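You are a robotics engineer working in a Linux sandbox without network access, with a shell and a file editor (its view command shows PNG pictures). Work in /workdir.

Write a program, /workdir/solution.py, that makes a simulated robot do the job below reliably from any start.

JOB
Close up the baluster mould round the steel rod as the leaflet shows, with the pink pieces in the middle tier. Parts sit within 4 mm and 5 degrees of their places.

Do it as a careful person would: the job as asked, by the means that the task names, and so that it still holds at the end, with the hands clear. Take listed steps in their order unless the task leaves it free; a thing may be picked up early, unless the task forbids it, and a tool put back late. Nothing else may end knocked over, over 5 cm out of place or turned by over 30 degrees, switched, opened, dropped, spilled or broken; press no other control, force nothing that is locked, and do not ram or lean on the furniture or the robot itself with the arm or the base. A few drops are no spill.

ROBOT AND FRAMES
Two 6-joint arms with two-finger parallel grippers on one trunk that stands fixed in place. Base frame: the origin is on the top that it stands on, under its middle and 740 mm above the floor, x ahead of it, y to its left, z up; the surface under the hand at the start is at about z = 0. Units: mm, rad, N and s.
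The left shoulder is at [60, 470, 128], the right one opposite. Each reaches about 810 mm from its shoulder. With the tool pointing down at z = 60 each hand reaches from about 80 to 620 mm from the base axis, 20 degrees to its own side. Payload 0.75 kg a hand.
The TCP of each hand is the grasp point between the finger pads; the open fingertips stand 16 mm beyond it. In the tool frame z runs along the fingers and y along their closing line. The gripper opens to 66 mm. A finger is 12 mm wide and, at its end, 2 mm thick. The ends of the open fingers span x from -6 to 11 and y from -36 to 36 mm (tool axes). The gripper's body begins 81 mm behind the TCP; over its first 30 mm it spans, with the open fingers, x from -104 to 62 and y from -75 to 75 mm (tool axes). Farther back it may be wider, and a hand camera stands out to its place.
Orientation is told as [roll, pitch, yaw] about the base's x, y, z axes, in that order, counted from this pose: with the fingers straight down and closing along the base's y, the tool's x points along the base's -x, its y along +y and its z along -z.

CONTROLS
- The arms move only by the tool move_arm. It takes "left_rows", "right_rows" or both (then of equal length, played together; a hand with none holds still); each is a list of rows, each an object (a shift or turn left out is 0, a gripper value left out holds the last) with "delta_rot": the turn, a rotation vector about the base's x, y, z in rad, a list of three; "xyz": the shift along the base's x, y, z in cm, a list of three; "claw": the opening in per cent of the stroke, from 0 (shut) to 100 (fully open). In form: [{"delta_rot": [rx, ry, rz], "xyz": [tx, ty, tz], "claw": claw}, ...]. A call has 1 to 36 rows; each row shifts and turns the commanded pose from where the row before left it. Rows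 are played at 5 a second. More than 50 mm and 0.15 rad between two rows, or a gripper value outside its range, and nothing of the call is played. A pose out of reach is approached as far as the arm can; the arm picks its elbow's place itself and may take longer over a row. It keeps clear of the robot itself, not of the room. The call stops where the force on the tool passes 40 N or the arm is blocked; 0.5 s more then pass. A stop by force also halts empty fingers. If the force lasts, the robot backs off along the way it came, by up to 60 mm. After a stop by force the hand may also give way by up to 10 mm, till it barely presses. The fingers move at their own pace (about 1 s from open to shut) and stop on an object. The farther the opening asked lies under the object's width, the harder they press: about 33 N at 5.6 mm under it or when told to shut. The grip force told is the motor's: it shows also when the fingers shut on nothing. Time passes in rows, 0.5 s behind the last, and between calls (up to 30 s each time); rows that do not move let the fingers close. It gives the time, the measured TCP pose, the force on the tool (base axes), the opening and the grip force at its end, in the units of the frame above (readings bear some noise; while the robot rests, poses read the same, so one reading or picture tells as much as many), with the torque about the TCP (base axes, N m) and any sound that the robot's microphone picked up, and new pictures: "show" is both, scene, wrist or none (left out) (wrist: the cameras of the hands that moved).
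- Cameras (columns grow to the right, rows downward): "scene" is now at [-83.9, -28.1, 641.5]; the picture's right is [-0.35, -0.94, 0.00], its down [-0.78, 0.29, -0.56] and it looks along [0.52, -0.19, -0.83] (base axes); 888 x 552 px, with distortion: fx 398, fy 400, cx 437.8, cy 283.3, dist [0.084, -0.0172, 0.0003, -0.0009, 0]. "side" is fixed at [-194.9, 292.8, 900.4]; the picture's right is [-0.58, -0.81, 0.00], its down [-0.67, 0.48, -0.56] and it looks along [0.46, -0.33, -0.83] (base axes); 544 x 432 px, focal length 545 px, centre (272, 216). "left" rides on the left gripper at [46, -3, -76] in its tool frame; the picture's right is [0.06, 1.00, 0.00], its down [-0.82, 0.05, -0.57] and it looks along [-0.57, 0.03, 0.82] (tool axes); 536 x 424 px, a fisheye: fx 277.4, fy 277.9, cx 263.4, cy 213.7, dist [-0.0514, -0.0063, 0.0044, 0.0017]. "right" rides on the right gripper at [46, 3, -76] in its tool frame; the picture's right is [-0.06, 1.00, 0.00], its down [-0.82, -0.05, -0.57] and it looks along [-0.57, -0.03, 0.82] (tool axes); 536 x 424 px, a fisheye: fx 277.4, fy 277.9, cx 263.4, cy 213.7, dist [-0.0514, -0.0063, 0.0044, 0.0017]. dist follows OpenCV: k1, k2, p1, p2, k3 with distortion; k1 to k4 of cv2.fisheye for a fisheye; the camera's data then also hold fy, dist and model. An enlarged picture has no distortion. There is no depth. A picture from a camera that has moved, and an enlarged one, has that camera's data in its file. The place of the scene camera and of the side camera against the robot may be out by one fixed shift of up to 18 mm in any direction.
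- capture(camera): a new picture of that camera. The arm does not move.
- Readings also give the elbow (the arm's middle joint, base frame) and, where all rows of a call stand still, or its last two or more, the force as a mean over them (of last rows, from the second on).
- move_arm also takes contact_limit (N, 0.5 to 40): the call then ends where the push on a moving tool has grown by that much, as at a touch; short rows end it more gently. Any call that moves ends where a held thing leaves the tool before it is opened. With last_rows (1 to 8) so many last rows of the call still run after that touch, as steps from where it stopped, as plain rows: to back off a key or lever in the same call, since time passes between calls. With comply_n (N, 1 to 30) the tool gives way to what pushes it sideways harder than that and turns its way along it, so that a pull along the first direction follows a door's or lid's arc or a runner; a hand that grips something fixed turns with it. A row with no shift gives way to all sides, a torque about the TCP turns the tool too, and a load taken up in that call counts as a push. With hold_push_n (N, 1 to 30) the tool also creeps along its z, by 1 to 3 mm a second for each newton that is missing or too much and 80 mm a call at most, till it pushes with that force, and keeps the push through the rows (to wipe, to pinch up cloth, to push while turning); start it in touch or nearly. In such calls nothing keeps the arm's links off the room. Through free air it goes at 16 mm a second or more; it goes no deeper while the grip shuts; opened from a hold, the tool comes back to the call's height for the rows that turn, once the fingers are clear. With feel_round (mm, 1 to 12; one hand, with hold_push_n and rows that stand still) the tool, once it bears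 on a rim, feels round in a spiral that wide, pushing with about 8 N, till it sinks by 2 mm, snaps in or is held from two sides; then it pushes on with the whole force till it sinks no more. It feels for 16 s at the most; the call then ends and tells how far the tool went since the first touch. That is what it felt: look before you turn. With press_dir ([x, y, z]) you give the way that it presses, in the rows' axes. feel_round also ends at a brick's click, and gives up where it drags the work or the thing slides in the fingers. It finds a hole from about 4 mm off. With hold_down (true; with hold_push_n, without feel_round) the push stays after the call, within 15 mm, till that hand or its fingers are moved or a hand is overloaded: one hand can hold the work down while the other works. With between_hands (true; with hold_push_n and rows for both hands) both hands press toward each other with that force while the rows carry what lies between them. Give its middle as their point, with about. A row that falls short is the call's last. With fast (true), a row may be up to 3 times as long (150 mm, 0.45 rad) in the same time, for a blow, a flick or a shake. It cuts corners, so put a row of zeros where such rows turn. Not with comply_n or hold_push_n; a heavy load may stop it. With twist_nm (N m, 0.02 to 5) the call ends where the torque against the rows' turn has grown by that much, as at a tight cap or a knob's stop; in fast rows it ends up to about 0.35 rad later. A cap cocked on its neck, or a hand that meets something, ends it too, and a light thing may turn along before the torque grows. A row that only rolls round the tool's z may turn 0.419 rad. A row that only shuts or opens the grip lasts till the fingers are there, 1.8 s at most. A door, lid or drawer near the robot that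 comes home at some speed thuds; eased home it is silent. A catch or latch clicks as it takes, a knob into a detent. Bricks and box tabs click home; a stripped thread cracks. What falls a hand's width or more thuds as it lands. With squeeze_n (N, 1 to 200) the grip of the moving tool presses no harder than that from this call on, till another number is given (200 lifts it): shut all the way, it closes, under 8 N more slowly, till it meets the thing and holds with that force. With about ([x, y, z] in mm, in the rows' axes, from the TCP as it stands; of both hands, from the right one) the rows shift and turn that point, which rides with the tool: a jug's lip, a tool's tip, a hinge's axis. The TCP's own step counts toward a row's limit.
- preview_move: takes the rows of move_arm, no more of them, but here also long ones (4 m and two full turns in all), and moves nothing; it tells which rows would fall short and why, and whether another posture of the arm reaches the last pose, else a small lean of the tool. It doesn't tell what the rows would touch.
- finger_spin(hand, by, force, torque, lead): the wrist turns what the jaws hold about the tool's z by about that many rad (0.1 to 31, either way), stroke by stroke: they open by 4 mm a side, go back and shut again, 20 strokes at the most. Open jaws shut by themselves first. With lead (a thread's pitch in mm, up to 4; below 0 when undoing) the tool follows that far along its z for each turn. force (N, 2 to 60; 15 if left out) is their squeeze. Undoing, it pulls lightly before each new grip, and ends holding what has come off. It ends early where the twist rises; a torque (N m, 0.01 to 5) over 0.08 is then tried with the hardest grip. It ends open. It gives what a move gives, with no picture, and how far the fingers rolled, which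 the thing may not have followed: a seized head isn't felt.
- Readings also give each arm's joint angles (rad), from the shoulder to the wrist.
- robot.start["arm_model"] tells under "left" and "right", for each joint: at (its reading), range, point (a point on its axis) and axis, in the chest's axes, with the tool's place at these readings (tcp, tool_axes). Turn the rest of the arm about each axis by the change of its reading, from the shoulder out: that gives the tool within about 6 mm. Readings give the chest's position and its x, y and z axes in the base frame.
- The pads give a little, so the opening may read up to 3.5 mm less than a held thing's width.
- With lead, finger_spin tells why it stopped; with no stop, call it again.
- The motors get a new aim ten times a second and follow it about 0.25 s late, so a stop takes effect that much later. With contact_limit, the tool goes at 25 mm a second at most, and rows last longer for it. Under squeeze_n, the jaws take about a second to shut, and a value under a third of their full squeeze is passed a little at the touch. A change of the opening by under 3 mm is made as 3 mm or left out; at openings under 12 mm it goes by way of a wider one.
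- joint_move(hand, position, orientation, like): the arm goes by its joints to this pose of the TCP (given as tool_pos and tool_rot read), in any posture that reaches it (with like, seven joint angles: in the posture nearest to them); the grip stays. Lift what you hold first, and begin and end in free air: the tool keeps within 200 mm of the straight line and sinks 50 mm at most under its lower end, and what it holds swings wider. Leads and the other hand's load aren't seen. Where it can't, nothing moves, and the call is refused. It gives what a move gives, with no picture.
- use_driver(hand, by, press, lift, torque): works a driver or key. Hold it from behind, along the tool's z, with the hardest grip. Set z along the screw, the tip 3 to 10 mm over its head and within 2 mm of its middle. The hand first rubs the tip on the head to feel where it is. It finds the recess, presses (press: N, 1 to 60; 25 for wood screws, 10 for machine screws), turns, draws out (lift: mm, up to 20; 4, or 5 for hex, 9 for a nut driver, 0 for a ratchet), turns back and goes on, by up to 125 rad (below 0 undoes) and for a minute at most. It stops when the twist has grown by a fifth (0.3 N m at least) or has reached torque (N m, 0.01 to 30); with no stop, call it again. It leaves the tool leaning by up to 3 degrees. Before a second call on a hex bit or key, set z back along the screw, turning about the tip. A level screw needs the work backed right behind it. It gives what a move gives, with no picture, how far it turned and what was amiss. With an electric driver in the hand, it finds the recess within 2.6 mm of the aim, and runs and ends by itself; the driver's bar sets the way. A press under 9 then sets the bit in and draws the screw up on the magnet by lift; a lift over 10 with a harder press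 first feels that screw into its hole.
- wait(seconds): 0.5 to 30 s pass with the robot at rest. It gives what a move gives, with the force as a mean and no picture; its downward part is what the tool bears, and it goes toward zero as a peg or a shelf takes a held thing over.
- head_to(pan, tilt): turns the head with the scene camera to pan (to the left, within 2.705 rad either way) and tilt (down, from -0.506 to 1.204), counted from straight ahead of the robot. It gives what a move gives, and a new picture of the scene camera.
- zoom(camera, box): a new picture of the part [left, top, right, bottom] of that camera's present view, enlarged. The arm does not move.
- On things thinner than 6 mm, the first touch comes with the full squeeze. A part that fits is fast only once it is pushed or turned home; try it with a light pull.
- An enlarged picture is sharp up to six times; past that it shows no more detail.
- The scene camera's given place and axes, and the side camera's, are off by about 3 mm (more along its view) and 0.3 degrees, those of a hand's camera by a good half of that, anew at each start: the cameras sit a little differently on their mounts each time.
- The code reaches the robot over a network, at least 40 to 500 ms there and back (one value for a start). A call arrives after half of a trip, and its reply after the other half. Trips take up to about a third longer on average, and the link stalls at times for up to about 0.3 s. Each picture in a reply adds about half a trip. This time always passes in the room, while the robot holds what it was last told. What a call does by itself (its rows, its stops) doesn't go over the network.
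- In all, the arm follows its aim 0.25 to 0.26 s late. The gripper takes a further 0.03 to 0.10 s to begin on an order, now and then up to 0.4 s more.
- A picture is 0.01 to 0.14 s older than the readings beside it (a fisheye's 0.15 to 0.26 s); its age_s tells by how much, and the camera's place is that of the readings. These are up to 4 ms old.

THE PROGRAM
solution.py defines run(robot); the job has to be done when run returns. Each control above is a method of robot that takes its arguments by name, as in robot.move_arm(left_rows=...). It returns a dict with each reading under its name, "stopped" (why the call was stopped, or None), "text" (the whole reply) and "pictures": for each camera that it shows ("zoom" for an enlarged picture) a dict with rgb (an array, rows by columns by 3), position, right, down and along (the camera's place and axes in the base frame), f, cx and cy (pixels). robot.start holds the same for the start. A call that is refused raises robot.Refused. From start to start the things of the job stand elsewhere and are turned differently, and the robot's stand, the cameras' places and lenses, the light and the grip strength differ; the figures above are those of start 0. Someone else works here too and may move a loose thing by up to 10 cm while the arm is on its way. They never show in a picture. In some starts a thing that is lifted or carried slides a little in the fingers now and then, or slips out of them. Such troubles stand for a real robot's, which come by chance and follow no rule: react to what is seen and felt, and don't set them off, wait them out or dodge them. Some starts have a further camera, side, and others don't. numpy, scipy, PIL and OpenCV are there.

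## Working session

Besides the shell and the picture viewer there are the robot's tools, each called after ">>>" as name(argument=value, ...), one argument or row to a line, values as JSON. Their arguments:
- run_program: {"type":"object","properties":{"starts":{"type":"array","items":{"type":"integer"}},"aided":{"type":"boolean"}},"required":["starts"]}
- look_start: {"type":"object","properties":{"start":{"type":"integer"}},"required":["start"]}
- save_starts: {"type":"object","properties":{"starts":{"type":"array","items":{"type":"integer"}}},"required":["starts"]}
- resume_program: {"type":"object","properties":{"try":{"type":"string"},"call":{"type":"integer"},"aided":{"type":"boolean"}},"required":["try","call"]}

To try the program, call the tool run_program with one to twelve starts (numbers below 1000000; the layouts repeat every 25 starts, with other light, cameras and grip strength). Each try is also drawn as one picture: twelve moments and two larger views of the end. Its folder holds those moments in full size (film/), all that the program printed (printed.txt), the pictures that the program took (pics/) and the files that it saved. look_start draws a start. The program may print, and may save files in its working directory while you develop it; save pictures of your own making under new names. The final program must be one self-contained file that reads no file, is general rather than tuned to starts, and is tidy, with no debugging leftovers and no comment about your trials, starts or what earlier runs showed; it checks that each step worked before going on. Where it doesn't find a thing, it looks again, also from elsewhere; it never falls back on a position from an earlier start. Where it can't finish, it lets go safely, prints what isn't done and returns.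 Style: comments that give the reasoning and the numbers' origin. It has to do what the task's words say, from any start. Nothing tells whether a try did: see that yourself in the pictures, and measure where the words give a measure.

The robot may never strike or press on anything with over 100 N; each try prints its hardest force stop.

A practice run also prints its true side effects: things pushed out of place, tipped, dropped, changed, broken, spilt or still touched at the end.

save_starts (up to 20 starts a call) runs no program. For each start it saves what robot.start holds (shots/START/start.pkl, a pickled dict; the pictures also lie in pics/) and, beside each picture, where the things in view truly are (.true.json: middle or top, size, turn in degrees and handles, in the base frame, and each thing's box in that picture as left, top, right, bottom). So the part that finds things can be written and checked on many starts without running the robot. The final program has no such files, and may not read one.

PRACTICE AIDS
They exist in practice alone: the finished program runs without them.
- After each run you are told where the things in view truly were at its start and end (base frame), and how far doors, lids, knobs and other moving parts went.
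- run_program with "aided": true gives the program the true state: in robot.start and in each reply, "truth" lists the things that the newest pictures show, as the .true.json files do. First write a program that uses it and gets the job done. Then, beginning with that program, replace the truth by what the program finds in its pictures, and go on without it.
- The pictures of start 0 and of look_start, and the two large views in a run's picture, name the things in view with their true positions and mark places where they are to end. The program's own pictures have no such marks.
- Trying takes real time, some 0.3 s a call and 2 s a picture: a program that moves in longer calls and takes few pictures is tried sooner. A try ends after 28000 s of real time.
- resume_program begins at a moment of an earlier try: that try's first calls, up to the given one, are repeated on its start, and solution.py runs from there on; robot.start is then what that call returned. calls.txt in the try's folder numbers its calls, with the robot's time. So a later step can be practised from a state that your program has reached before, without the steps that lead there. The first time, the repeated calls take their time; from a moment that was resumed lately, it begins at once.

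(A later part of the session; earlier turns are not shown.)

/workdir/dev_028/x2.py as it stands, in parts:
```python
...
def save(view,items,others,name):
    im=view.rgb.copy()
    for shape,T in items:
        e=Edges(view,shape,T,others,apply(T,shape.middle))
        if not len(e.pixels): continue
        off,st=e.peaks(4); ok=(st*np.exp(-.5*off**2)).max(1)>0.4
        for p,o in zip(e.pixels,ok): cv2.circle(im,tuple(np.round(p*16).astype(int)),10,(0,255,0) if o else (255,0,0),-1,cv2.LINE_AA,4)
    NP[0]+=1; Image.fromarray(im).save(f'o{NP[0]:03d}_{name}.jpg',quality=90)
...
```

```bash
cd /workdir; sed -n '225,305p' runs/029_start16/calls.txt | tr '\n' ';'; echo; ls runs/029_start16/pics | grep png | awk -F_ '{print $1"_"$2}' | tr '\n' ' ' | cut -c1-4500
```

```text
225 389.8 s move_arm;226 392.9 s move_arm;227 398.9 s move_arm;228 399.2 s zoom;229 399.6 s zoom;230 400.1 s zoom;231 400.5 s zoom;232 400.9 s zoom;233 401.4 s zoom;234 401.8 s zoom;235 402.2 s zoom;236 402.6 s zoom;237 403.5 s capture;238 405.0 s zoom;239 408.1 s preview_move;240 412.9 s move_arm;241 413.9 s move_arm;242 414.2 s zoom;243 418.8 s move_arm;244 419.7 s move_arm;245 420.1 s zoom;246 422.5 s move_arm;247 424.1 s move_arm;248 425.0 s move_arm;249 425.4 s zoom;250 427.5 s move_arm;251 430.1 s move_arm;252 431.9 s move_arm;253 432.8 s move_arm;254 433.1 s zoom;255 442.8 s move_arm;256 443.8 s move_arm;257 444.1 s zoom;258 449.8 s move_arm;259 460.8 s move_arm;260 461.0 s zoom;261 461.4 s zoom;262 461.8 s zoom;263 462.2 s zoom;264 462.6 s zoom;265 463.0 s zoom;266 463.4 s zoom;267 463.8 s zoom;268 464.2 s capture;269 470.8 s move_arm;270 471.7 s move_arm;271 472.1 s zoom;272 477.7 s move_arm;273 479.2 s move_arm;274 480.7 s move_arm;275 481.7 s move_arm;276 482.0 s zoom;277 487.4 s move_arm;278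 492.3 s move_arm;279 493.2 s move_arm;280 493.6 s zoom;281 495.1 s move_arm;282 496.4 s move_arm;283 499.6 s move_arm;284 500.5 s move_arm;285 500.9 s zoom;286 504.6 s zoom;287 505.0 s zoom;288 505.4 s zoom;289 505.8 s zoom;290 506.2 s zoom;291 506.6 s zoom;292 514.9 s move_arm;293 515.1 s zoom;294 515.5 s zoom;295 516.0 s zoom;296 516.4 s zoom;297 516.8 s zoom;298 517.2 s zoom;299 517.6 s zoom;300 518.0 s zoom;301 518.5 s capture;302 521.8 s preview_move;303 528.0 s move_arm;304 528.9 s move_arm;305 529.2 s zoom;
000_left.png 000_right.png 000_scene.png 000_side.png 004_scene.png 005_zoom.png 006_scene.png 007_zoom.png 008_zoom.png 009_zoom.png 010_zoom.png 011_zoom.png 012_zoom.png 014_zoom.png 015_zoom.png 016_zoom.png 017_zoom.png 018_zoom.png 019_zoom.png 020_zoom.png 022_zoom.png 023_zoom.png 024_zoom.png 025_zoom.png 026_zoom.png 027_zoom.png 028_zoom.png 029_zoom.png 030_zoom.png 031_zoom.png 032_zoom.png 037_left.png 038_zoom.png 040_left.png 042_zoom.png 047_left.png 048_zoom.png 055_left.png 056_zoom.png 059_left.png 060_zoom.png 063_left.png 064_zoom.png 069_left.png 070_zoom.png 074_left.png 075_zoom.png 078_left.png 079_zoom.png 080_zoom.png 081_zoom.png 082_zoom.png 083_zoom.png 084_zoom.png 085_zoom.png 086_zoom.png 087_zoom.png 089_zoom.png 090_zoom.png 097_right.png 098_zoom.png 100_right.png 101_zoom.png 106_right.png 107_zoom.png 112_right.png 113_zoom.png 116_right.png 117_zoom.png 119_right.png 120_zoom.png 124_right.png 125_zoom.png 130_right.png 131_zoom.png 132_zoom.png 133_zoom.png 134_zoom.png 135_zoom.png 136_zoom.png 137_zoom.png 138_zoom.png 139_zoom.png 140_zoom.png 145_left.png 146_zoom.png 149_left.png 150_zoom.png 152_left.png 153_zoom.png 156_left.png 157_zoom.png 160_left.png 161_zoom.png 166_left.png 167_zoom.png 172_left.png 173_zoom.png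 178_left.png 179_zoom.png 183_left.png 184_zoom.png 185_zoom.png 187_zoom.png 188_zoom.png 189_zoom.png 190_zoom.png 191_zoom.png 192_zoom.png 193_zoom.png 198_right.png 199_zoom.png 201_right.png 202_zoom.png 204_right.png 205_zoom.png 208_right.png 209_zoom.png 212_right.png 213_zoom.png 216_right.png 217_zoom.png 219_right.png 220_zoom.png 224_right.png 225_zoom.png 227_right.png 228_zoom.png 232_right.png 233_zoom.png 234_zoom.png 235_zoom.png 237_zoom.png 238_zoom.png 239_zoom.png 240_zoom.png 241_zoom.png 245_left.png 246_zoom.png 249_left.png 250_zoom.png 253_left.png 254_zoom.png 257_left.png 258_zoom.png 263_zoom.png 264_zoom.png 265_zoom.png 266_zoom.png 267_zoom.png 268_zoom.png 269_zoom.png 270_zoom.png 271_zoom.png 272_scene.png 273_zoom.png 276_left.png 277_zoom.png 279_left.png 280_zoom.png 283_left.png 285_zoom.png 289_left.png 290_zoom.png 292_left.png 293_zoom.png 297_zoom.png 298_zoom.png 299_zoom.png 300_zoom.png 301_zoom.png 302_zoom.png 303_zoom.png 304_zoom.png 305_scene.png 307_left.png 308_zoom.png 312_left.png 313_zoom.png 317_left.png 318_zoom.png 322_left.png 323_zoom.png 324_zoom.png 325_zoom.png 326_zoom.png 327_zoom.png 328_zoom.png 329_zoom.png 331_zoom.png 332_zoom.png 333_zoom.png 334_zoom.png 335_zoom.png 336_zoom.png 337_zoom.png 338_zoom.png 339_scene.png 342_left.png 343_zoom.png 345_left.png 346_zoom.png 348_left.png 349_zoom.png 352_left.png 353_zoom.png 357_left.png 358_zoom.png 362_left.png 363_zoom.png 367_left.png 368_zoom.png 373_left.png 374_zoom.png 378_left.png 379_zoom.png 380_zoom.png 381_zoom.png 382_zoom.png 383_zoom.png 384_zoom.png 389_right.png 390_zoom.png 392_right.png 393_zoom.png 396_right.png 397_zoom.png 400_right.png 401_zoom.png 405_right.png 406_zoom.png 410_right.png 411_zoom.png 413_right.png 414_zoom.png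 419_right.png 420_zoom.png 423_right.png 424_zoom.png 428_right.png 429_zoom.png 430_zoom.png 431_zoom.png 432_zoom.png 433_zoom.png 438_left.png 439_zoom.png 441_left.png 442_zoom.png 445_left.png 446_zoom.png 449_left.png 450_zoom.png 452_left.png 453_zoom.png 457_left.png 458_zoom.png 462_left.png 463_zoom.png 467_left.png 468_zoom.png 469_zoom.png 470_zoom.png 471_zoom.png 474_left.png 475_zoom.png 477_left.png 478_zoom.png 480_left.png 481_zoom.png 484_left.png 485_zoom.png 488_left.png 489_zoom.png 493_left.png 494_zoom.png 496_left.png 497_zoom.png 500_left.png 501_zoom.png 505_left.png 506_zoom.png 507_zoom.png 508_zoom.png 513_right.png 514_zoom.png 516_right.png 517_zoom.png 519_right.png 520_zoom.png 524_right.png 525_zoom.png 527_right.png 528_zoom.png 534_right.png 535_zoom.png 538_right.png 539_zoom.png 543_right.png 544_zoom.png 546_right.png 547_zoom.png 549_right.png 550_zoom.png 554_right.png 555_zoom.png 556_zoom.png 559_right.png 560_zoom.png 563_right.png 564_zoom.png 567_right.png 568_zoom.png 571_right.png 572_zoom.png 574_right.png 575_zoom.png 579_right.png 580_zoom.png 584_right.png 585_zoom.png 589_right.png 590_zoom.png 593_zoom.png 594_zoom.png 595_scene.png 
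```

```bash
cd /workdir; python3 - <<'E'
from PIL import Image, ImageDraw
d='runs/029_start16/pics/'
fs=['254_zoom','253_left','258_zoom','257_left','272_scene','277_zoom','276_left','280_zoom','279_left']
o=Image.new('RGB',(1800,1260))
for k,f in enumerate(fs):
    im=Image.open(d+f+'.png').convert('RGB'); im.thumbnail((600,420)); ImageDraw.Draw(im).text((5,5),f,fill=(255,255,0)); o.paste(im,(600*(k%3),420*(k//3)))
o.save('v/t.jpg',quality=88)
E
```

```text
(no output)
```

View /workdir/v/t.jpg

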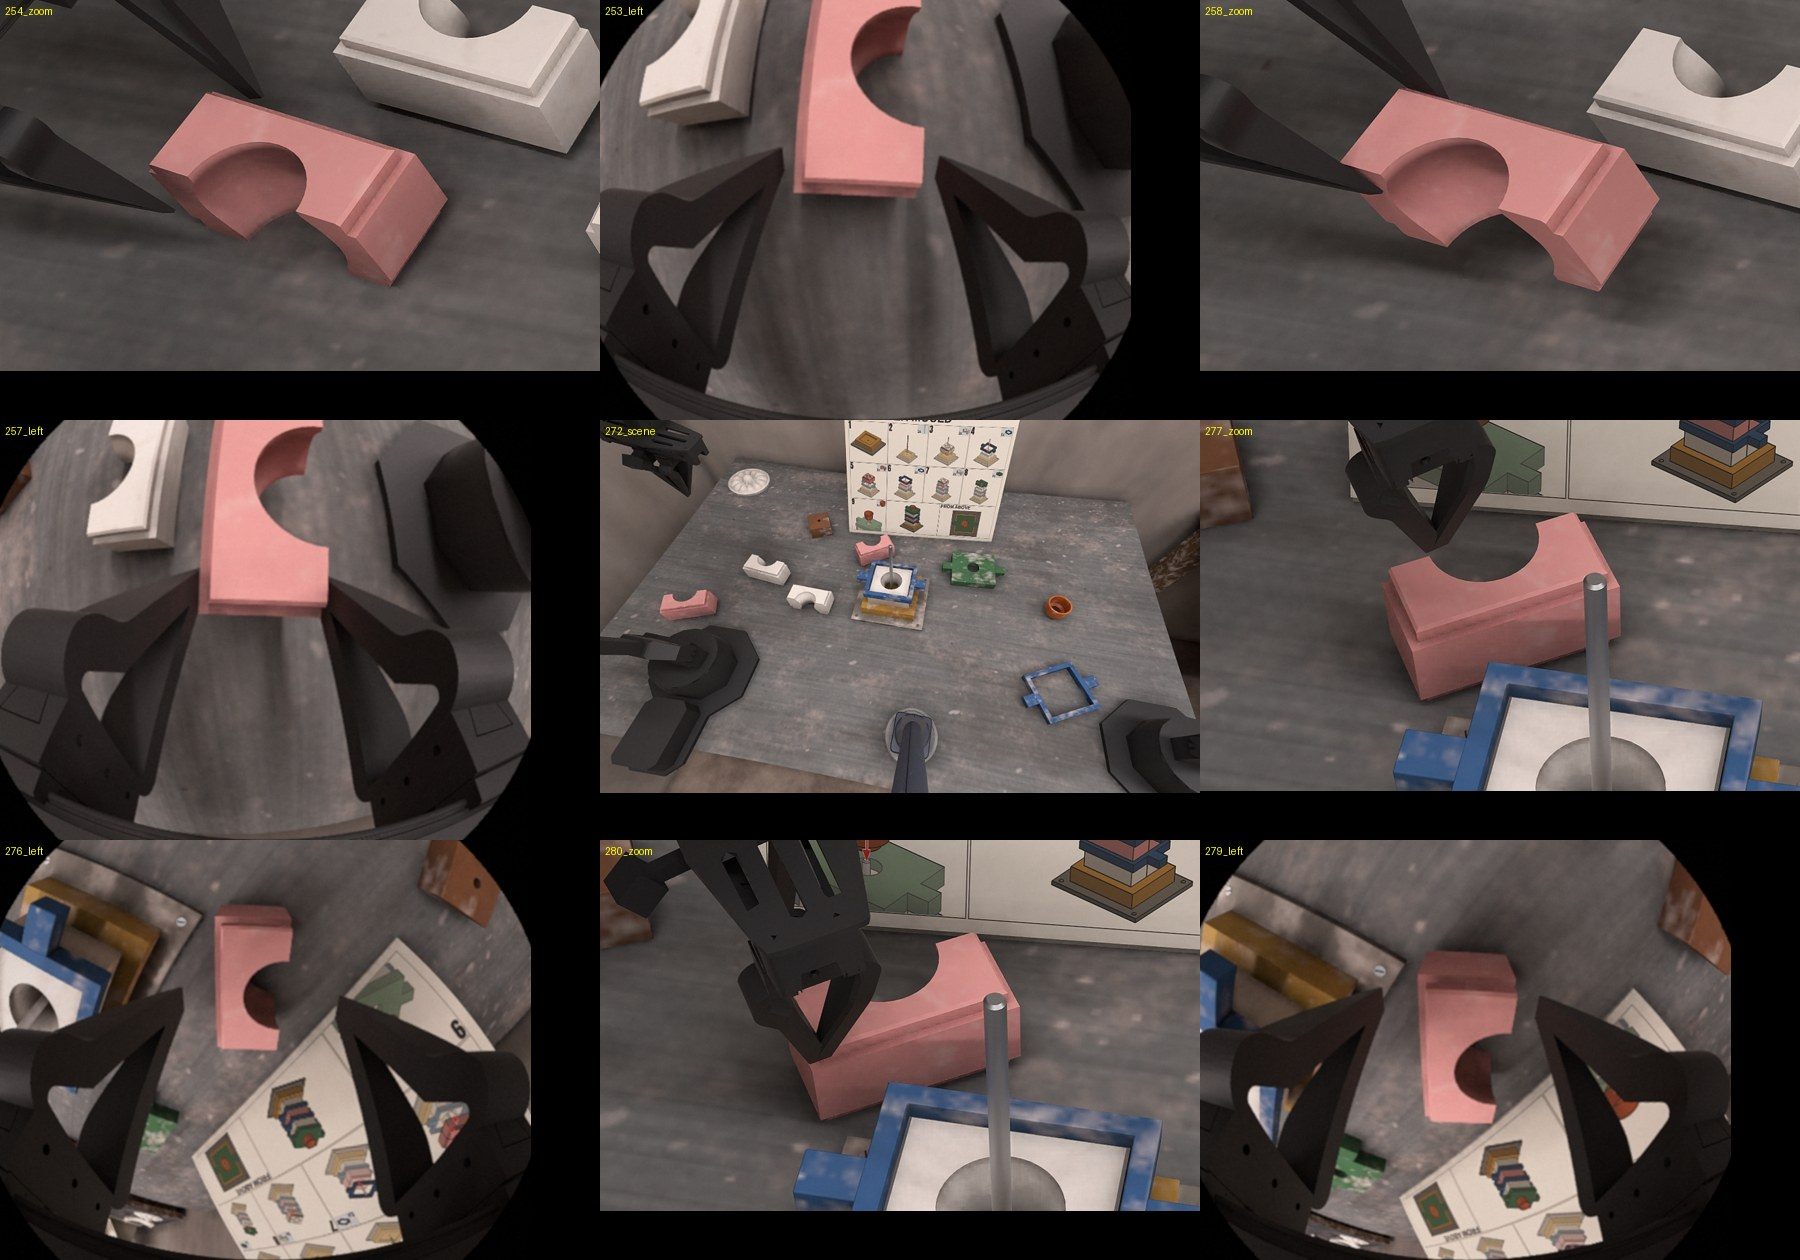

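```bash
cd /workdir; python3 - <<'E'
from PIL import Image, ImageDraw
d='runs/029_start16/pics/'
fs=['289_left','290_zoom','292_left','293_zoom','305_scene','307_left','308_zoom','312_left','313_zoom']
o=Image.new('RGB',(1800,1260))
for k,f in enumerate(fs):
    im=Image.open(d+f+'.png').convert('RGB'); im.thumbnail((600,420)); ImageDraw.Draw(im).text((5,5),f,fill=(255,255,0)); o.paste(im,(600*(k%3),420*(k//3)))
o.save('v/t.jpg',quality=88)
E
cat runs/029_start16/pics/292_left.json | tr -d ' \n'; echo; cat runs/029_start16/pics/307_left.json | tr -d ' \n'
```

```text
{"position":[399.0,59.8,239.2],"right":[-0.987,-0.148,0.0622],"down":[-0.0819,0.7975,0.5978],"along":[-0.1382,0.5849,-0.7992],"f":277.4,"cx":263.4,"cy":213.7,"fy":277.9,"dist":[-0.0514,-0.0063,0.0044,0.0017],"model":"fisheye","age_s":0.155}
{"position":[394.2,56.8,231.9],"right":[-0.9908,-0.1065,0.0833],"down":[-0.0324,0.7853,0.6182],"along":[-0.1312,0.6098,-0.7815],"f":277.4,"cx":263.4,"cy":213.7,"fy":277.9,"dist":[-0.0514,-0.0063,0.0044,0.0017],"model":"fisheye","age_s":0.182}
```

View /workdir/v/t.jpg

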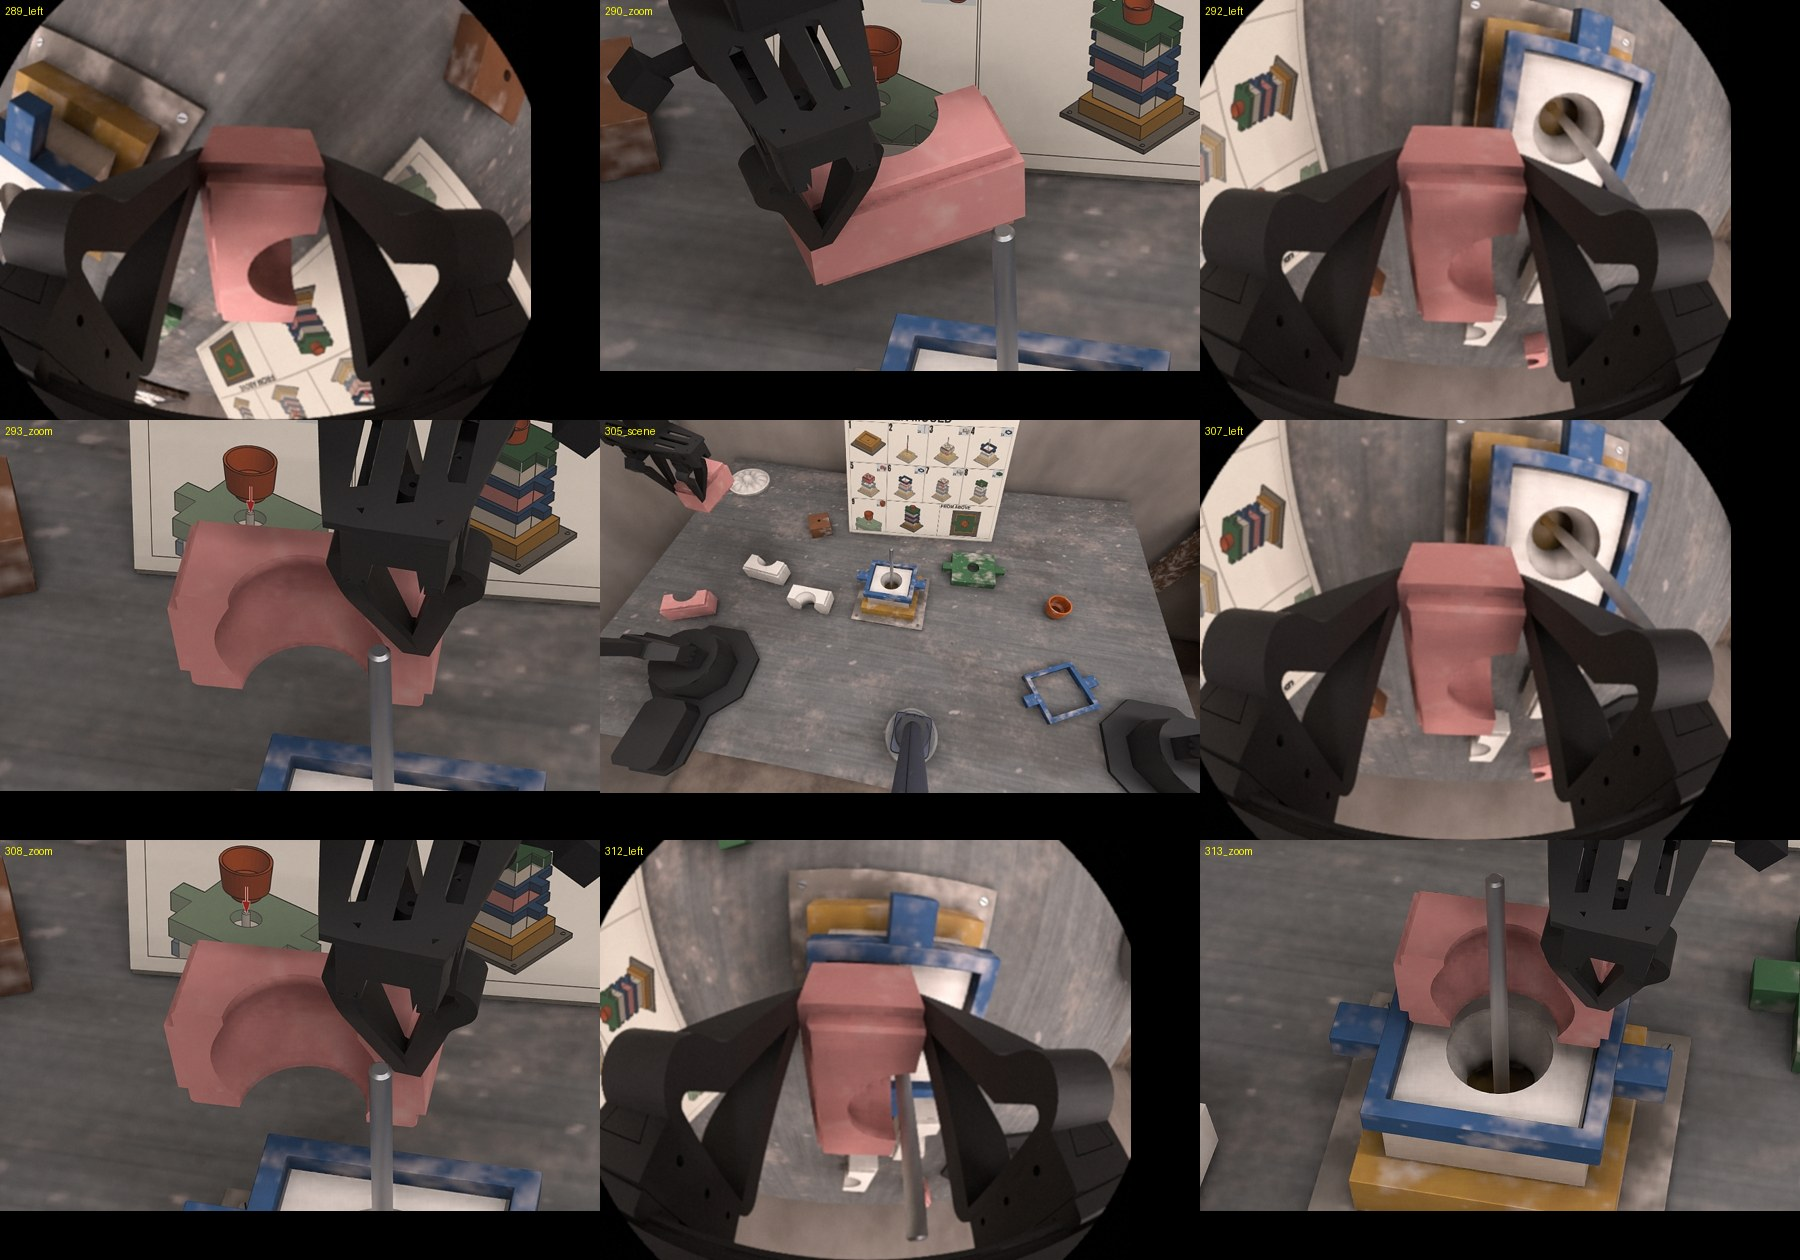

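>>> run_program(
  starts=[17,18,19,20],
)

```text
start 17: the program ran to its end; ended at 825 s after 502 calls; force stops 0; side effects: none; picture: runs/030_start17/film.png
truly, at the start (base frame, mm): steel rod middle [464.0, 108.0, 101.0], turned -88.0 degrees; white mould piece middle [204.0, 84.0, 25.0], turned -98.0 degrees; white mould piece middle [421.0, 269.0, 25.0], turned 95.0 degrees; blue frame middle [150.0, -142.0, 8.0], turned 79.0 degrees; pink mould piece middle [124.0, 231.0, 25.0], turned -118.0 degrees; pink mould piece middle [511.0, -41.0, 25.0], turned 117.0 degrees; blue frame middle [370.0, -478.0, 8.0], turned -157.0 degrees; white mould piece middle [308.0, 83.0, 25.0], turned -98.0 degrees; white mould piece middle [313.0, 264.0, 25.0], turned 100.0 degrees; green top plate middle [443.0, -282.0, 10.0], turned 112.0 degrees; pouring spout middle [626.0, -411.0, 19.0], turned -35.0 degrees; rod holder middle [464.0, 108.0, 18.0], turned -88.0 degrees; leaflet middle [673.0, -71.0, 133.0], turned -90.0 degrees
truly, at the end (base frame, mm): steel rod middle [320.0, -100.0, 105.0], turned -15.0 degrees; white mould piece middle [341.0, -102.0, 155.0], turned -89.0 degrees; white mould piece middle [299.0, -101.0, 55.0], turned 90.0 degrees; blue frame middle [320.0, -102.0, 130.0], turned 91.0 degrees; pink mould piece middle [343.0, -101.0, 105.0], turned -89.0 degrees; pink mould piece middle [299.0, -102.0, 105.0], turned 91.0 degrees; blue frame middle [320.0, -101.0, 80.0], turned 91.0 degrees; white mould piece middle [342.0, -100.0, 55.0], turned -90.0 degrees; white mould piece middle [297.0, -102.0, 155.0], turned 91.0 degrees; green top plate middle [318.0, -102.0, 182.0], turned 91.0 degrees; pouring spout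 middle [318.0, -102.0, 201.0], turned 55.0 degrees
setback: the top plate isn't where it should be
the mould is closed

start 18: the program ran to its end; ended at 812 s after 506 calls; force stops 0; side effects: none; picture: runs/030_start18/film.png
truly, at the start (base frame, mm): steel rod middle [587.0, 148.0, 101.0], turned -66.0 degrees; white mould piece middle [238.0, 136.0, 25.0], turned -79.0 degrees; white mould piece middle [396.0, 278.0, 25.0], turned 81.0 degrees; blue frame middle [162.0, -219.0, 8.0], turned 104.0 degrees; pink mould piece middle [113.0, 240.0, 25.0], turned -59.0 degrees; pink mould piece middle [424.0, 106.0, 25.0], turned 102.0 degrees; blue frame middle [289.0, -432.0, 8.0], turned -87.0 degrees; white mould piece middle [319.0, 108.0, 25.0], turned -89.0 degrees; white mould piece middle [313.0, 249.0, 25.0], turned 88.0 degrees; green top plate middle [458.0, -234.0, 10.0], turned 91.0 degrees; pouring spout middle [477.0, -435.0, 19.0], turned -91.0 degrees; leaflet middle [643.0, -121.0, 133.0], turned -89.0 degrees; rod holder middle [587.0, 148.0, 18.0], turned -66.0 degrees
truly, at the end (base frame, mm): steel rod middle [320.0, -50.0, 105.0], turned -119.0 degrees; white mould piece middle [342.0, -50.0, 155.0], turned -90.0 degrees; white mould piece middle [299.0, -50.0, 55.0], turned 90.0 degrees; blue frame middle [320.0, -51.0, 130.0], turned 91.0 degrees; pink mould piece middle [342.0, -51.0, 105.0], turned -90.0 degrees; pink mould piece middle [299.0, -51.0, 105.0], turned 90.0 degrees; blue frame middle [321.0, -50.0, 80.0], turned -90.0 degrees; white mould piece middle [343.0, -50.0, 55.0], turned -90.0 degrees; white mould piece middle [299.0, -51.0, 155.0], turned 90.0 degrees; green top plate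 middle [320.0, -50.0, 182.0], turned 90.0 degrees; pouring spout middle [320.0, -50.0, 201.0], turned -90.0 degrees
the mould is closed

start 19: the program ran to its end; ended at 792 s after 507 calls; force stops 0; side effects: none; picture: runs/030_start19/film.png
truly, at the start (base frame, mm): steel rod middle [568.0, 264.0, 101.0], turned -94.0 degrees; white mould piece middle [234.0, 211.0, 25.0], turned -88.0 degrees; white mould piece middle [409.0, 364.0, 25.0], turned 83.0 degrees; blue frame middle [146.0, -20.0, 8.0], turned 72.0 degrees; pink mould piece middle [195.0, 332.0, 25.0], turned -75.0 degrees; pink mould piece middle [490.0, 137.0, 25.0], turned 70.0 degrees; blue frame middle [204.0, -354.0, 8.0], turned -169.0 degrees; white mould piece middle [309.0, 205.0, 25.0], turned -79.0 degrees; white mould piece middle [321.0, 338.0, 25.0], turned 79.0 degrees; green top plate middle [413.0, -281.0, 10.0], turned -94.0 degrees; pouring spout middle [390.0, -494.0, 19.0], turned -4.0 degrees; leaflet middle [666.0, -47.0, 133.0], turned -92.0 degrees; rod holder middle [568.0, 264.0, 18.0], turned -94.0 degrees
truly, at the end (base frame, mm): steel rod middle [320.0, 0.0, 105.0], turned -135.0 degrees; white mould piece middle [341.0, 0.0, 55.0], turned -90.0 degrees; white mould piece middle [297.0, 0.0, 55.0], turned 90.0 degrees; blue frame middle [319.0, 1.0, 80.0], turned 90.0 degrees; pink mould piece middle [341.0, 0.0, 105.0], turned -90.0 degrees; pink mould piece middle [298.0, 0.0, 105.0], turned 90.0 degrees; blue frame middle [319.0, 0.0, 130.0], turned 90.0 degrees; white mould piece middle [341.0, 1.0, 155.0], turned -90.0 degrees; white mould piece middle [297.0, 0.0, 155.0], turned 90.0 degrees; green top plate middle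 [319.0, 0.0, 182.0], turned -89.0 degrees; pouring spout middle [320.0, 0.0, 201.0], turned -33.0 degrees; rod holder middle [570.0, 265.0, 18.0], turned -94.0 degrees
the mould is closed

start 20: the program ran to its end; ended at 2222 s after 1014 calls; force stops 0; side effects: none; picture: runs/030_start20/film.png
truly, at the start (base frame, mm): steel rod middle [492.0, 341.0, 101.0], turned -103.0 degrees; white mould piece middle [146.0, 227.0, 25.0], turned -65.0 degrees; white mould piece middle [394.0, 484.0, 25.0], turned 76.0 degrees; blue frame middle [268.0, -59.0, 8.0], turned 167.0 degrees; pink mould piece middle [231.0, 461.0, 25.0], turned -81.0 degrees; pink mould piece middle [433.0, 213.0, 25.0], turned 117.0 degrees; blue frame middle [176.0, -244.0, 8.0], turned -125.0 degrees; white mould piece middle [317.0, 296.0, 25.0], turned -77.0 degrees; white mould piece middle [298.0, 434.0, 25.0], turned 91.0 degrees; green top plate middle [454.0, -142.0, 10.0], turned -85.0 degrees; pouring spout middle [314.0, -307.0, 19.0], turned 15.0 degrees; rod holder middle [492.0, 341.0, 18.0], turned -103.0 degrees; leaflet middle [641.0, 113.0, 133.0], turned -90.0 degrees
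truly, at the end (base frame, mm): steel rod middle [320.0, 100.0, 105.0], turned -148.0 degrees; white mould piece middle [146.0, 227.0, 25.0], turned -65.0 degrees; white mould piece middle [298.0, 99.0, 55.0], turned 91.0 degrees; blue frame middle [320.0, 99.0, 80.0], turned 91.0 degrees; pink mould piece middle [231.0, 461.0, 25.0], turned -81.0 degrees; pink mould piece middle [342.0, 100.0, 105.0], turned -89.0 degrees; blue frame middle [176.0, -244.0, 8.0], turned -125.0 degrees; white mould piece middle [342.0, 100.0, 55.0], turned -89.0 degrees; white mould piece middle [298.0, 434.0, 25.0], turned 91.0 degrees; green top plate middle [454.0, -142.0, 10.0], turned -85.0 degrees; pouring spout middle [314.0, -307.0, 19.0], turned 15.0 degrees; rod holder middle [491.0, 341.0, 18.0], turned -103.0 degrees
setback: the left arm can't reach there
setback: no arm can take the near half of tier 2
setback: no arm can take the near half of tier 2
setback: no arm can take the near half of tier 2
setback: no arm can take the near half of tier 2
setback: no arm can take the near half of tier 2
setback: no arm can take the near half of tier 2
setback: no arm can take the near half of tier 2
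not done: near half of tier 2, upper frame, far half of tier 3, near half of tier 3, top plate, spout
```

```bash
cd /workdir; cat runs/030_start20/calls.txt | awk '{printf "%s:%s:%s ", $1,$2,substr($4,1,4)}' | cut -c1-100000 | fold -w 4000 | sed -n '1,2p' | cut -c1-4000 | tail -c 4200; echo; cat dev/d_kin.py; cat dev/replay.txt
```

```text
move 266:514.1:zoom 267:514.8:zoom 268:515.5:zoom 269:516.2:zoom 270:516.9:zoom 271:517.6:zoom 272:518.3:zoom 273:519.0:zoom 274:519.7:capt 275:521.9:prev 276:523.9:prev 277:527.0:prev 278:529.3:pre
v 279:532.6:prev 280:537.1:prev 281:540.4:prev 282:541.6:prev 283:545.8:prev 284:546.8:prev 285:547.8:prev 286:549.2:prev 287:550.6:prev 288:551.6:prev 289:552.6:prev 290:553.9:prev 291:555.1:prev 292:556.1:prev 293:557.1:prev 294:558.2:prev 295:559.1:prev 296:560.6:prev 297:562.4:prev 298:563.4:prev 299:564.5:prev 300:565.5:prev 301:569.1:prev 302:570.1:prev 303:571.5:prev 304:572.4:prev 305:573.3:prev 306:574.2:prev 307:575.3:prev 308:576.2:prev 309:577.7:prev 310:579.0:prev 311:579.8:prev 312:580.9:prev 313:582.4:prev 314:583.3:prev 315:584.4:prev 316:585.5:prev 317:591.9:prev 318:593.2:prev 319:594.1:prev 320:595.4:prev 321:599.7:prev 322:601.3:prev 323:607.0:prev 324:608.5:prev 325:610.0:prev 326:611.7:prev 327:613.5:prev 328:620.5:prev 329:621.6:prev 330:623.4:prev 331:625.2:prev 332:627.8:prev 333:629.5:prev 334:632.7:prev 335:635.9:prev 336:637.7:prev 337:639.6:prev 338:644.8:prev 339:646.0:prev 340:647.8:prev 341:652.0:prev 342:653.8:prev 343:655.7:prev 344:657.5:prev 345:661.4:prev 346:663.6:prev 347:665.7:prev 348:667.5:prev 349:669.5:prev 350:671.7:prev 351:674.5:prev 352:679.6:prev 353:682.1:prev 354:684.7:prev 355:686.9:prev 356:689.1:prev 357:692.1:prev 358:694.2:prev 359:698.1:prev 360:700.5:prev 361:705.3:prev 362:707.1:prev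 363:711.0:prev 364:713.9:prev 365:718.2:prev 366:721.4:prev 367:725.7:prev 368:729.4:prev 369:731.1:prev 370:734.0:prev 371:736.3:prev 372:739.4:prev 373:740.1:zoom 374:740.8:zoom 375:741.5:zoom 376:742.2:zoom 377:742.9:zoom 378:743.6:zoom 379:744.3:zoom 380:745.0:zoom 381:745.7:capt 382:747.7:prev 383:750.8:prev 384:752.8:prev 385:756.2:prev 386:758.3:prev 387:763.0:prev 388:766.3:prev 389:770.3:prev 390:771.2:prev 391:772.6:prev 392:773.9:prev 393:774.9:prev 394:775.7:prev 395:776.6:prev 396:777.7:prev 397:778.6:prev 398:779.5:prev 399:780.5:prev 400:781.5:prev 401:782.9:prev 402:784.4:prev 403:785.4:prev 404:786.3:prev 405:790.9:prev 406:792.0:prev 407:793.0:prev 408:796.5:prev 409:797.4:prev 410:798.4:prev 411:799.3:prev 412:800.2:prev 413:801.3:prev 414:802.8:prev 415:804.1:prev 416:805.1:prev 417:806.0:prev 418:807.6:prev 419:808.5:prev 420:809.6:prev 421:810.7:prev 422:817.1:prev 423:818.4:prev 424:819.7:prev 425:820.8:prev 426:821.8:prev 427:823.4:prev 428:831.6:prev 429:833.2:prev 430:834.9:prev 431:836.5:prev 432:838.2:prev 433:839.8:prev 434:846.7:prev 435:848.5:prev 436:851.0:prev 437:854.1:prev 438:855.9:prev 439:856.9:prev 440:858.6:prev 441:860.4:prev 442:865.5:prev 443:866.7:prev 444:868.4:prev 445:870.1:prev 446:873.4:prev 447:876.5:prev 448:881.0:prev 449:882.5:prev 450:884.3:prev 451:886.3:prev 452:890.5:prev 453:892.4:prev 454:894.7:prev 455:897.0:prev 456:899.2:prev 457:905.1:prev 458:907.7:prev 459:910.2:prev 460:912.6:prev 461:916.0:prev 462:918.5:prev 463:921.0:prev 464:924.2:prev 465:928.7:prev 466:931.6:prev 467:934.6:prev 468:940.0:prev 469:942.1:prev 470:946.3:prev 471:949.4:prev 472:952.7:prev 473:956.5:prev 474:958.3:prev 475:960.7:prev 476:965.2:prev 477:969.5:prev 478:972.7:prev 479:975.6:prev 480:976.4:zoom 481:977.1:zoom 482:977.8:zoom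 483:978.5:zoom 484:979.2:zoom 485:979.9:zoom 486:980.6:zoom 487:981.3:zoom 488:982.0:capt 489:984.1:prev 490:987.0:prev 491:988.8:prev 492:992.3:prev 493:997.0:prev 494:999.2:prev 495:1002.7:prev 496:1006.6:prev 497:1007.6:prev 498:1009.0:prev 499:1010.4:prev 500:1011.4:prev 501:1012.6:prev 502:1013.6:prev 503:1014.5:prev 504:1015.4:prev 505:1016.5:prev 506:1018.0:prev 507:1019.7:prev 508:1020.8:prev 509:1021.7:prev 510:1022.6:prev 511:1027.8:prev 512:1029.1:prev 513:1030.4:prev 514:1031.9:prev 515:1035.9:prev 516:1036.8:prev 517:1037.8:prev 518:1038.9:prev 519:1040.5:prev 520:1041.9:prev 521:1042.8:prev 522:1043.9:prev 523:1045.5:prev 524:1046.4:prev 525:1047.3:prev 526:1048.3:prev 527:1054.6:prev 528:1056.0:prev 529:1057.2:prev 530:1058.1:prev 531:1059.2:prev 532:1060.2:prev 533:1061.8:prev 534:1063.2:prev 535:1071.6:prev 536:1073.2:prev 537:1074.9:prev 538:1076.6:prev 539:1078.1:prev 540:1084.9:prev 541:1086.7:prev 542:10

# ----------------------------------------------------------------------------- arms
FINGERS_DOWN = np.diag([-1.0, 1.0, -1.0])


class Chain:
    """An arm's kinematics: waist, shoulder, elbow and a wrist whose three axes meet. Sizes from robot.start.

    All angles are zero with the arm straight up; the wrist is kept bent the way it is at the start.
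    """

    def __init__(self, start, side):
        model = start["arm_model"][side]
        chest = pose(start["chest position"], np.array(start["chest axes"]).T)
        live = np.linalg.norm(model["axis"], axis=1) > 0.5  # the third of the seven joints is a dummy
        _, self.shoulder, elbow, _, wrist, _ = apply(chest, np.array(model["point"])[live])
        tool = chest @ pose(model["tcp"], Rotation.from_matrix(np.array(model["tool_axes"]).T).as_matrix())
        self.upper, self.fore, self.hand = norm(elbow - self.shoulder), norm(wrist - elbow), norm(tool[:3, 3] - wrist)
        zero = (self.inverse(tool) - np.array(model["at"])[live]) * [0, 1, 1, 0, 1, 0]
        self.limits = np.array(model["range"])[live] + zero[:, None]

    def links(self, q):
        """The elbow's and the wrist's places."""
        out = np.array([np.cos(q[0]), np.sin(q[0]), 0])
        elbow = self.shoulder + self.upper * (out * np.sin(q[1]) + UP * np.cos(q[1]))
        return elbow, elbow + self.fore * (out * np.sin(q[1] + q[2]) + UP * np.cos(q[1] + q[2]))

    def forward(self, q):
        R = (Rotation.from_euler("ZY", (q[0], q[1] + q[2])) * Rotation.from_euler("ZYZ", q[3:])).as_matrix()
        return pose(self.links(q)[1] + self.hand * R[:, 2], R)

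    def inverse(self, T, near=np.zeros(6)):
        """Joint angles for a pose, within half a turn of `near`. Too far a pose gives the stretched arm."""
        to_wrist = T[:3, 3] - self.hand * T[:3, 2] - self.shoulder
        cosine = (to_wrist @ to_wrist - self.upper ** 2 - self.fore ** 2) / (2 * self.upper * self.fore)
        bend = np.arccos(np.clip(cosine, -1, 1))
        lean = (np.arctan2(radius_of(to_wrist), to_wrist[2])
                - np.arctan2(self.fore * np.sin(bend), self.upper + self.fore * np.cos(bend)))
        heading = np.arctan2(to_wrist[1], to_wrist[0])
        W = Rotation.from_euler("ZY", (heading, lean + bend)).as_matrix().T @ T[:3, :3]
        wrist = np.arctan2(W[1, 2], W[0, 2]), np.arccos(np.clip(W[2, 2], -1, 1)), np.arctan2(W[2, 1], -W[2, 0])
        return near + wrap(np.r_[heading, lean, bend, wrist] - near)

    def swaying(self, q, point):
        """Joint steps that shift a point of the tool frame by 1 mm along x and y, with little turn or lift.

        Shoulder and elbow are left out: their friction swallows small steps.
        """
        nimble = np.eye(6)[[0, 3, 4, 5]]
        here, *there = (self.forward(q + 1e-4 * step) @ pose(point) for step in [0, *nimble])
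        motion = np.array([between(here, T) for T in there]).T / 1e-4 * np.array([1, 1, 0.15, 20, 20, 60])[:, None]
        return np.linalg.pinv(motion)[:, :2].T @ nimble

    def slack(self, q):
        """How far (rad) a posture is from a joint's stop, a straight elbow or wrist, or the wrist over the waist.

        Near the last three, small steps of the tool take large steps of the joints.
        """
        over_waist = radius_of(self.links(q)[1] - self.shoulder) / 200 - 0.4
        stops = min((q - self.limits[:, 0]).min(), (self.limits[:, 1] - q).min())
        return min(stops, q[2] - 0.25, q[4] - 0.15, over_waist)


# replay(run, first call): a robot that gives the recorded replies; state(run, cp): the job at a checkpoint
exec(open('/workdir/dev/idlib.txt').read())
import os,gzip
def pictures(run):
    R={r[0]:r for r in recs(run+'/rec.pkl')}; files=sorted((f[:-4] for f in glob.glob(run+'/pics/*.png') if not os.path.basename(f).startswith('000')),key=lambda f:int(os.path.basename(f).split('_')[0]))
    P={}
    for l in open(run+'/calls.txt'):
        k,name=int(l.split()[0]),l.split()[3]
        if name in('zoom','capture','head_to') or (k in R and R[k][2].get('show')): P[k]=files.pop(0) if files else None
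    return R,P
class Replay:
    Refused=RuntimeError
    def __init__(s,run,k):
        s.R,s.P=pictures(run); s.k=k; pic=lambda n:load(f'{run}/pics/000_{n}')
        s.start=dict(FakeRobot(int(run.split('start')[1])%25).start)
    def __getattr__(s,name):
        def f(**a):
            s.k+=1; rep=dict(s.R[s.k][3]) if s.k in s.R else {}
            if s.k in s.P: rep['pictures']={s.P[s.k].split('_')[-1]:load(s.P[s.k])}
            return rep
        return f
def state(run,cp,hooks='/workdir/dev/hooks.py'):
    run=glob.glob('/workdir/runs/'+run)[0]; os.makedirs('/tmp/rp',exist_ok=True); os.chdir('/tmp/rp')
    if 'restore' not in globals(): exec(open(hooks).read(),globals())
    job,extra=restore(Replay(run,cp),f'{run}/cp{cp:04d}.gz')
    if extra:
        part=job.loose[extra['part']]; plan=Plan(0,job.arms[extra['arm']],part,HANDLING[part.shape],*extra['rest'],job.steps_left[0]); return job,plan
    return job,None
```

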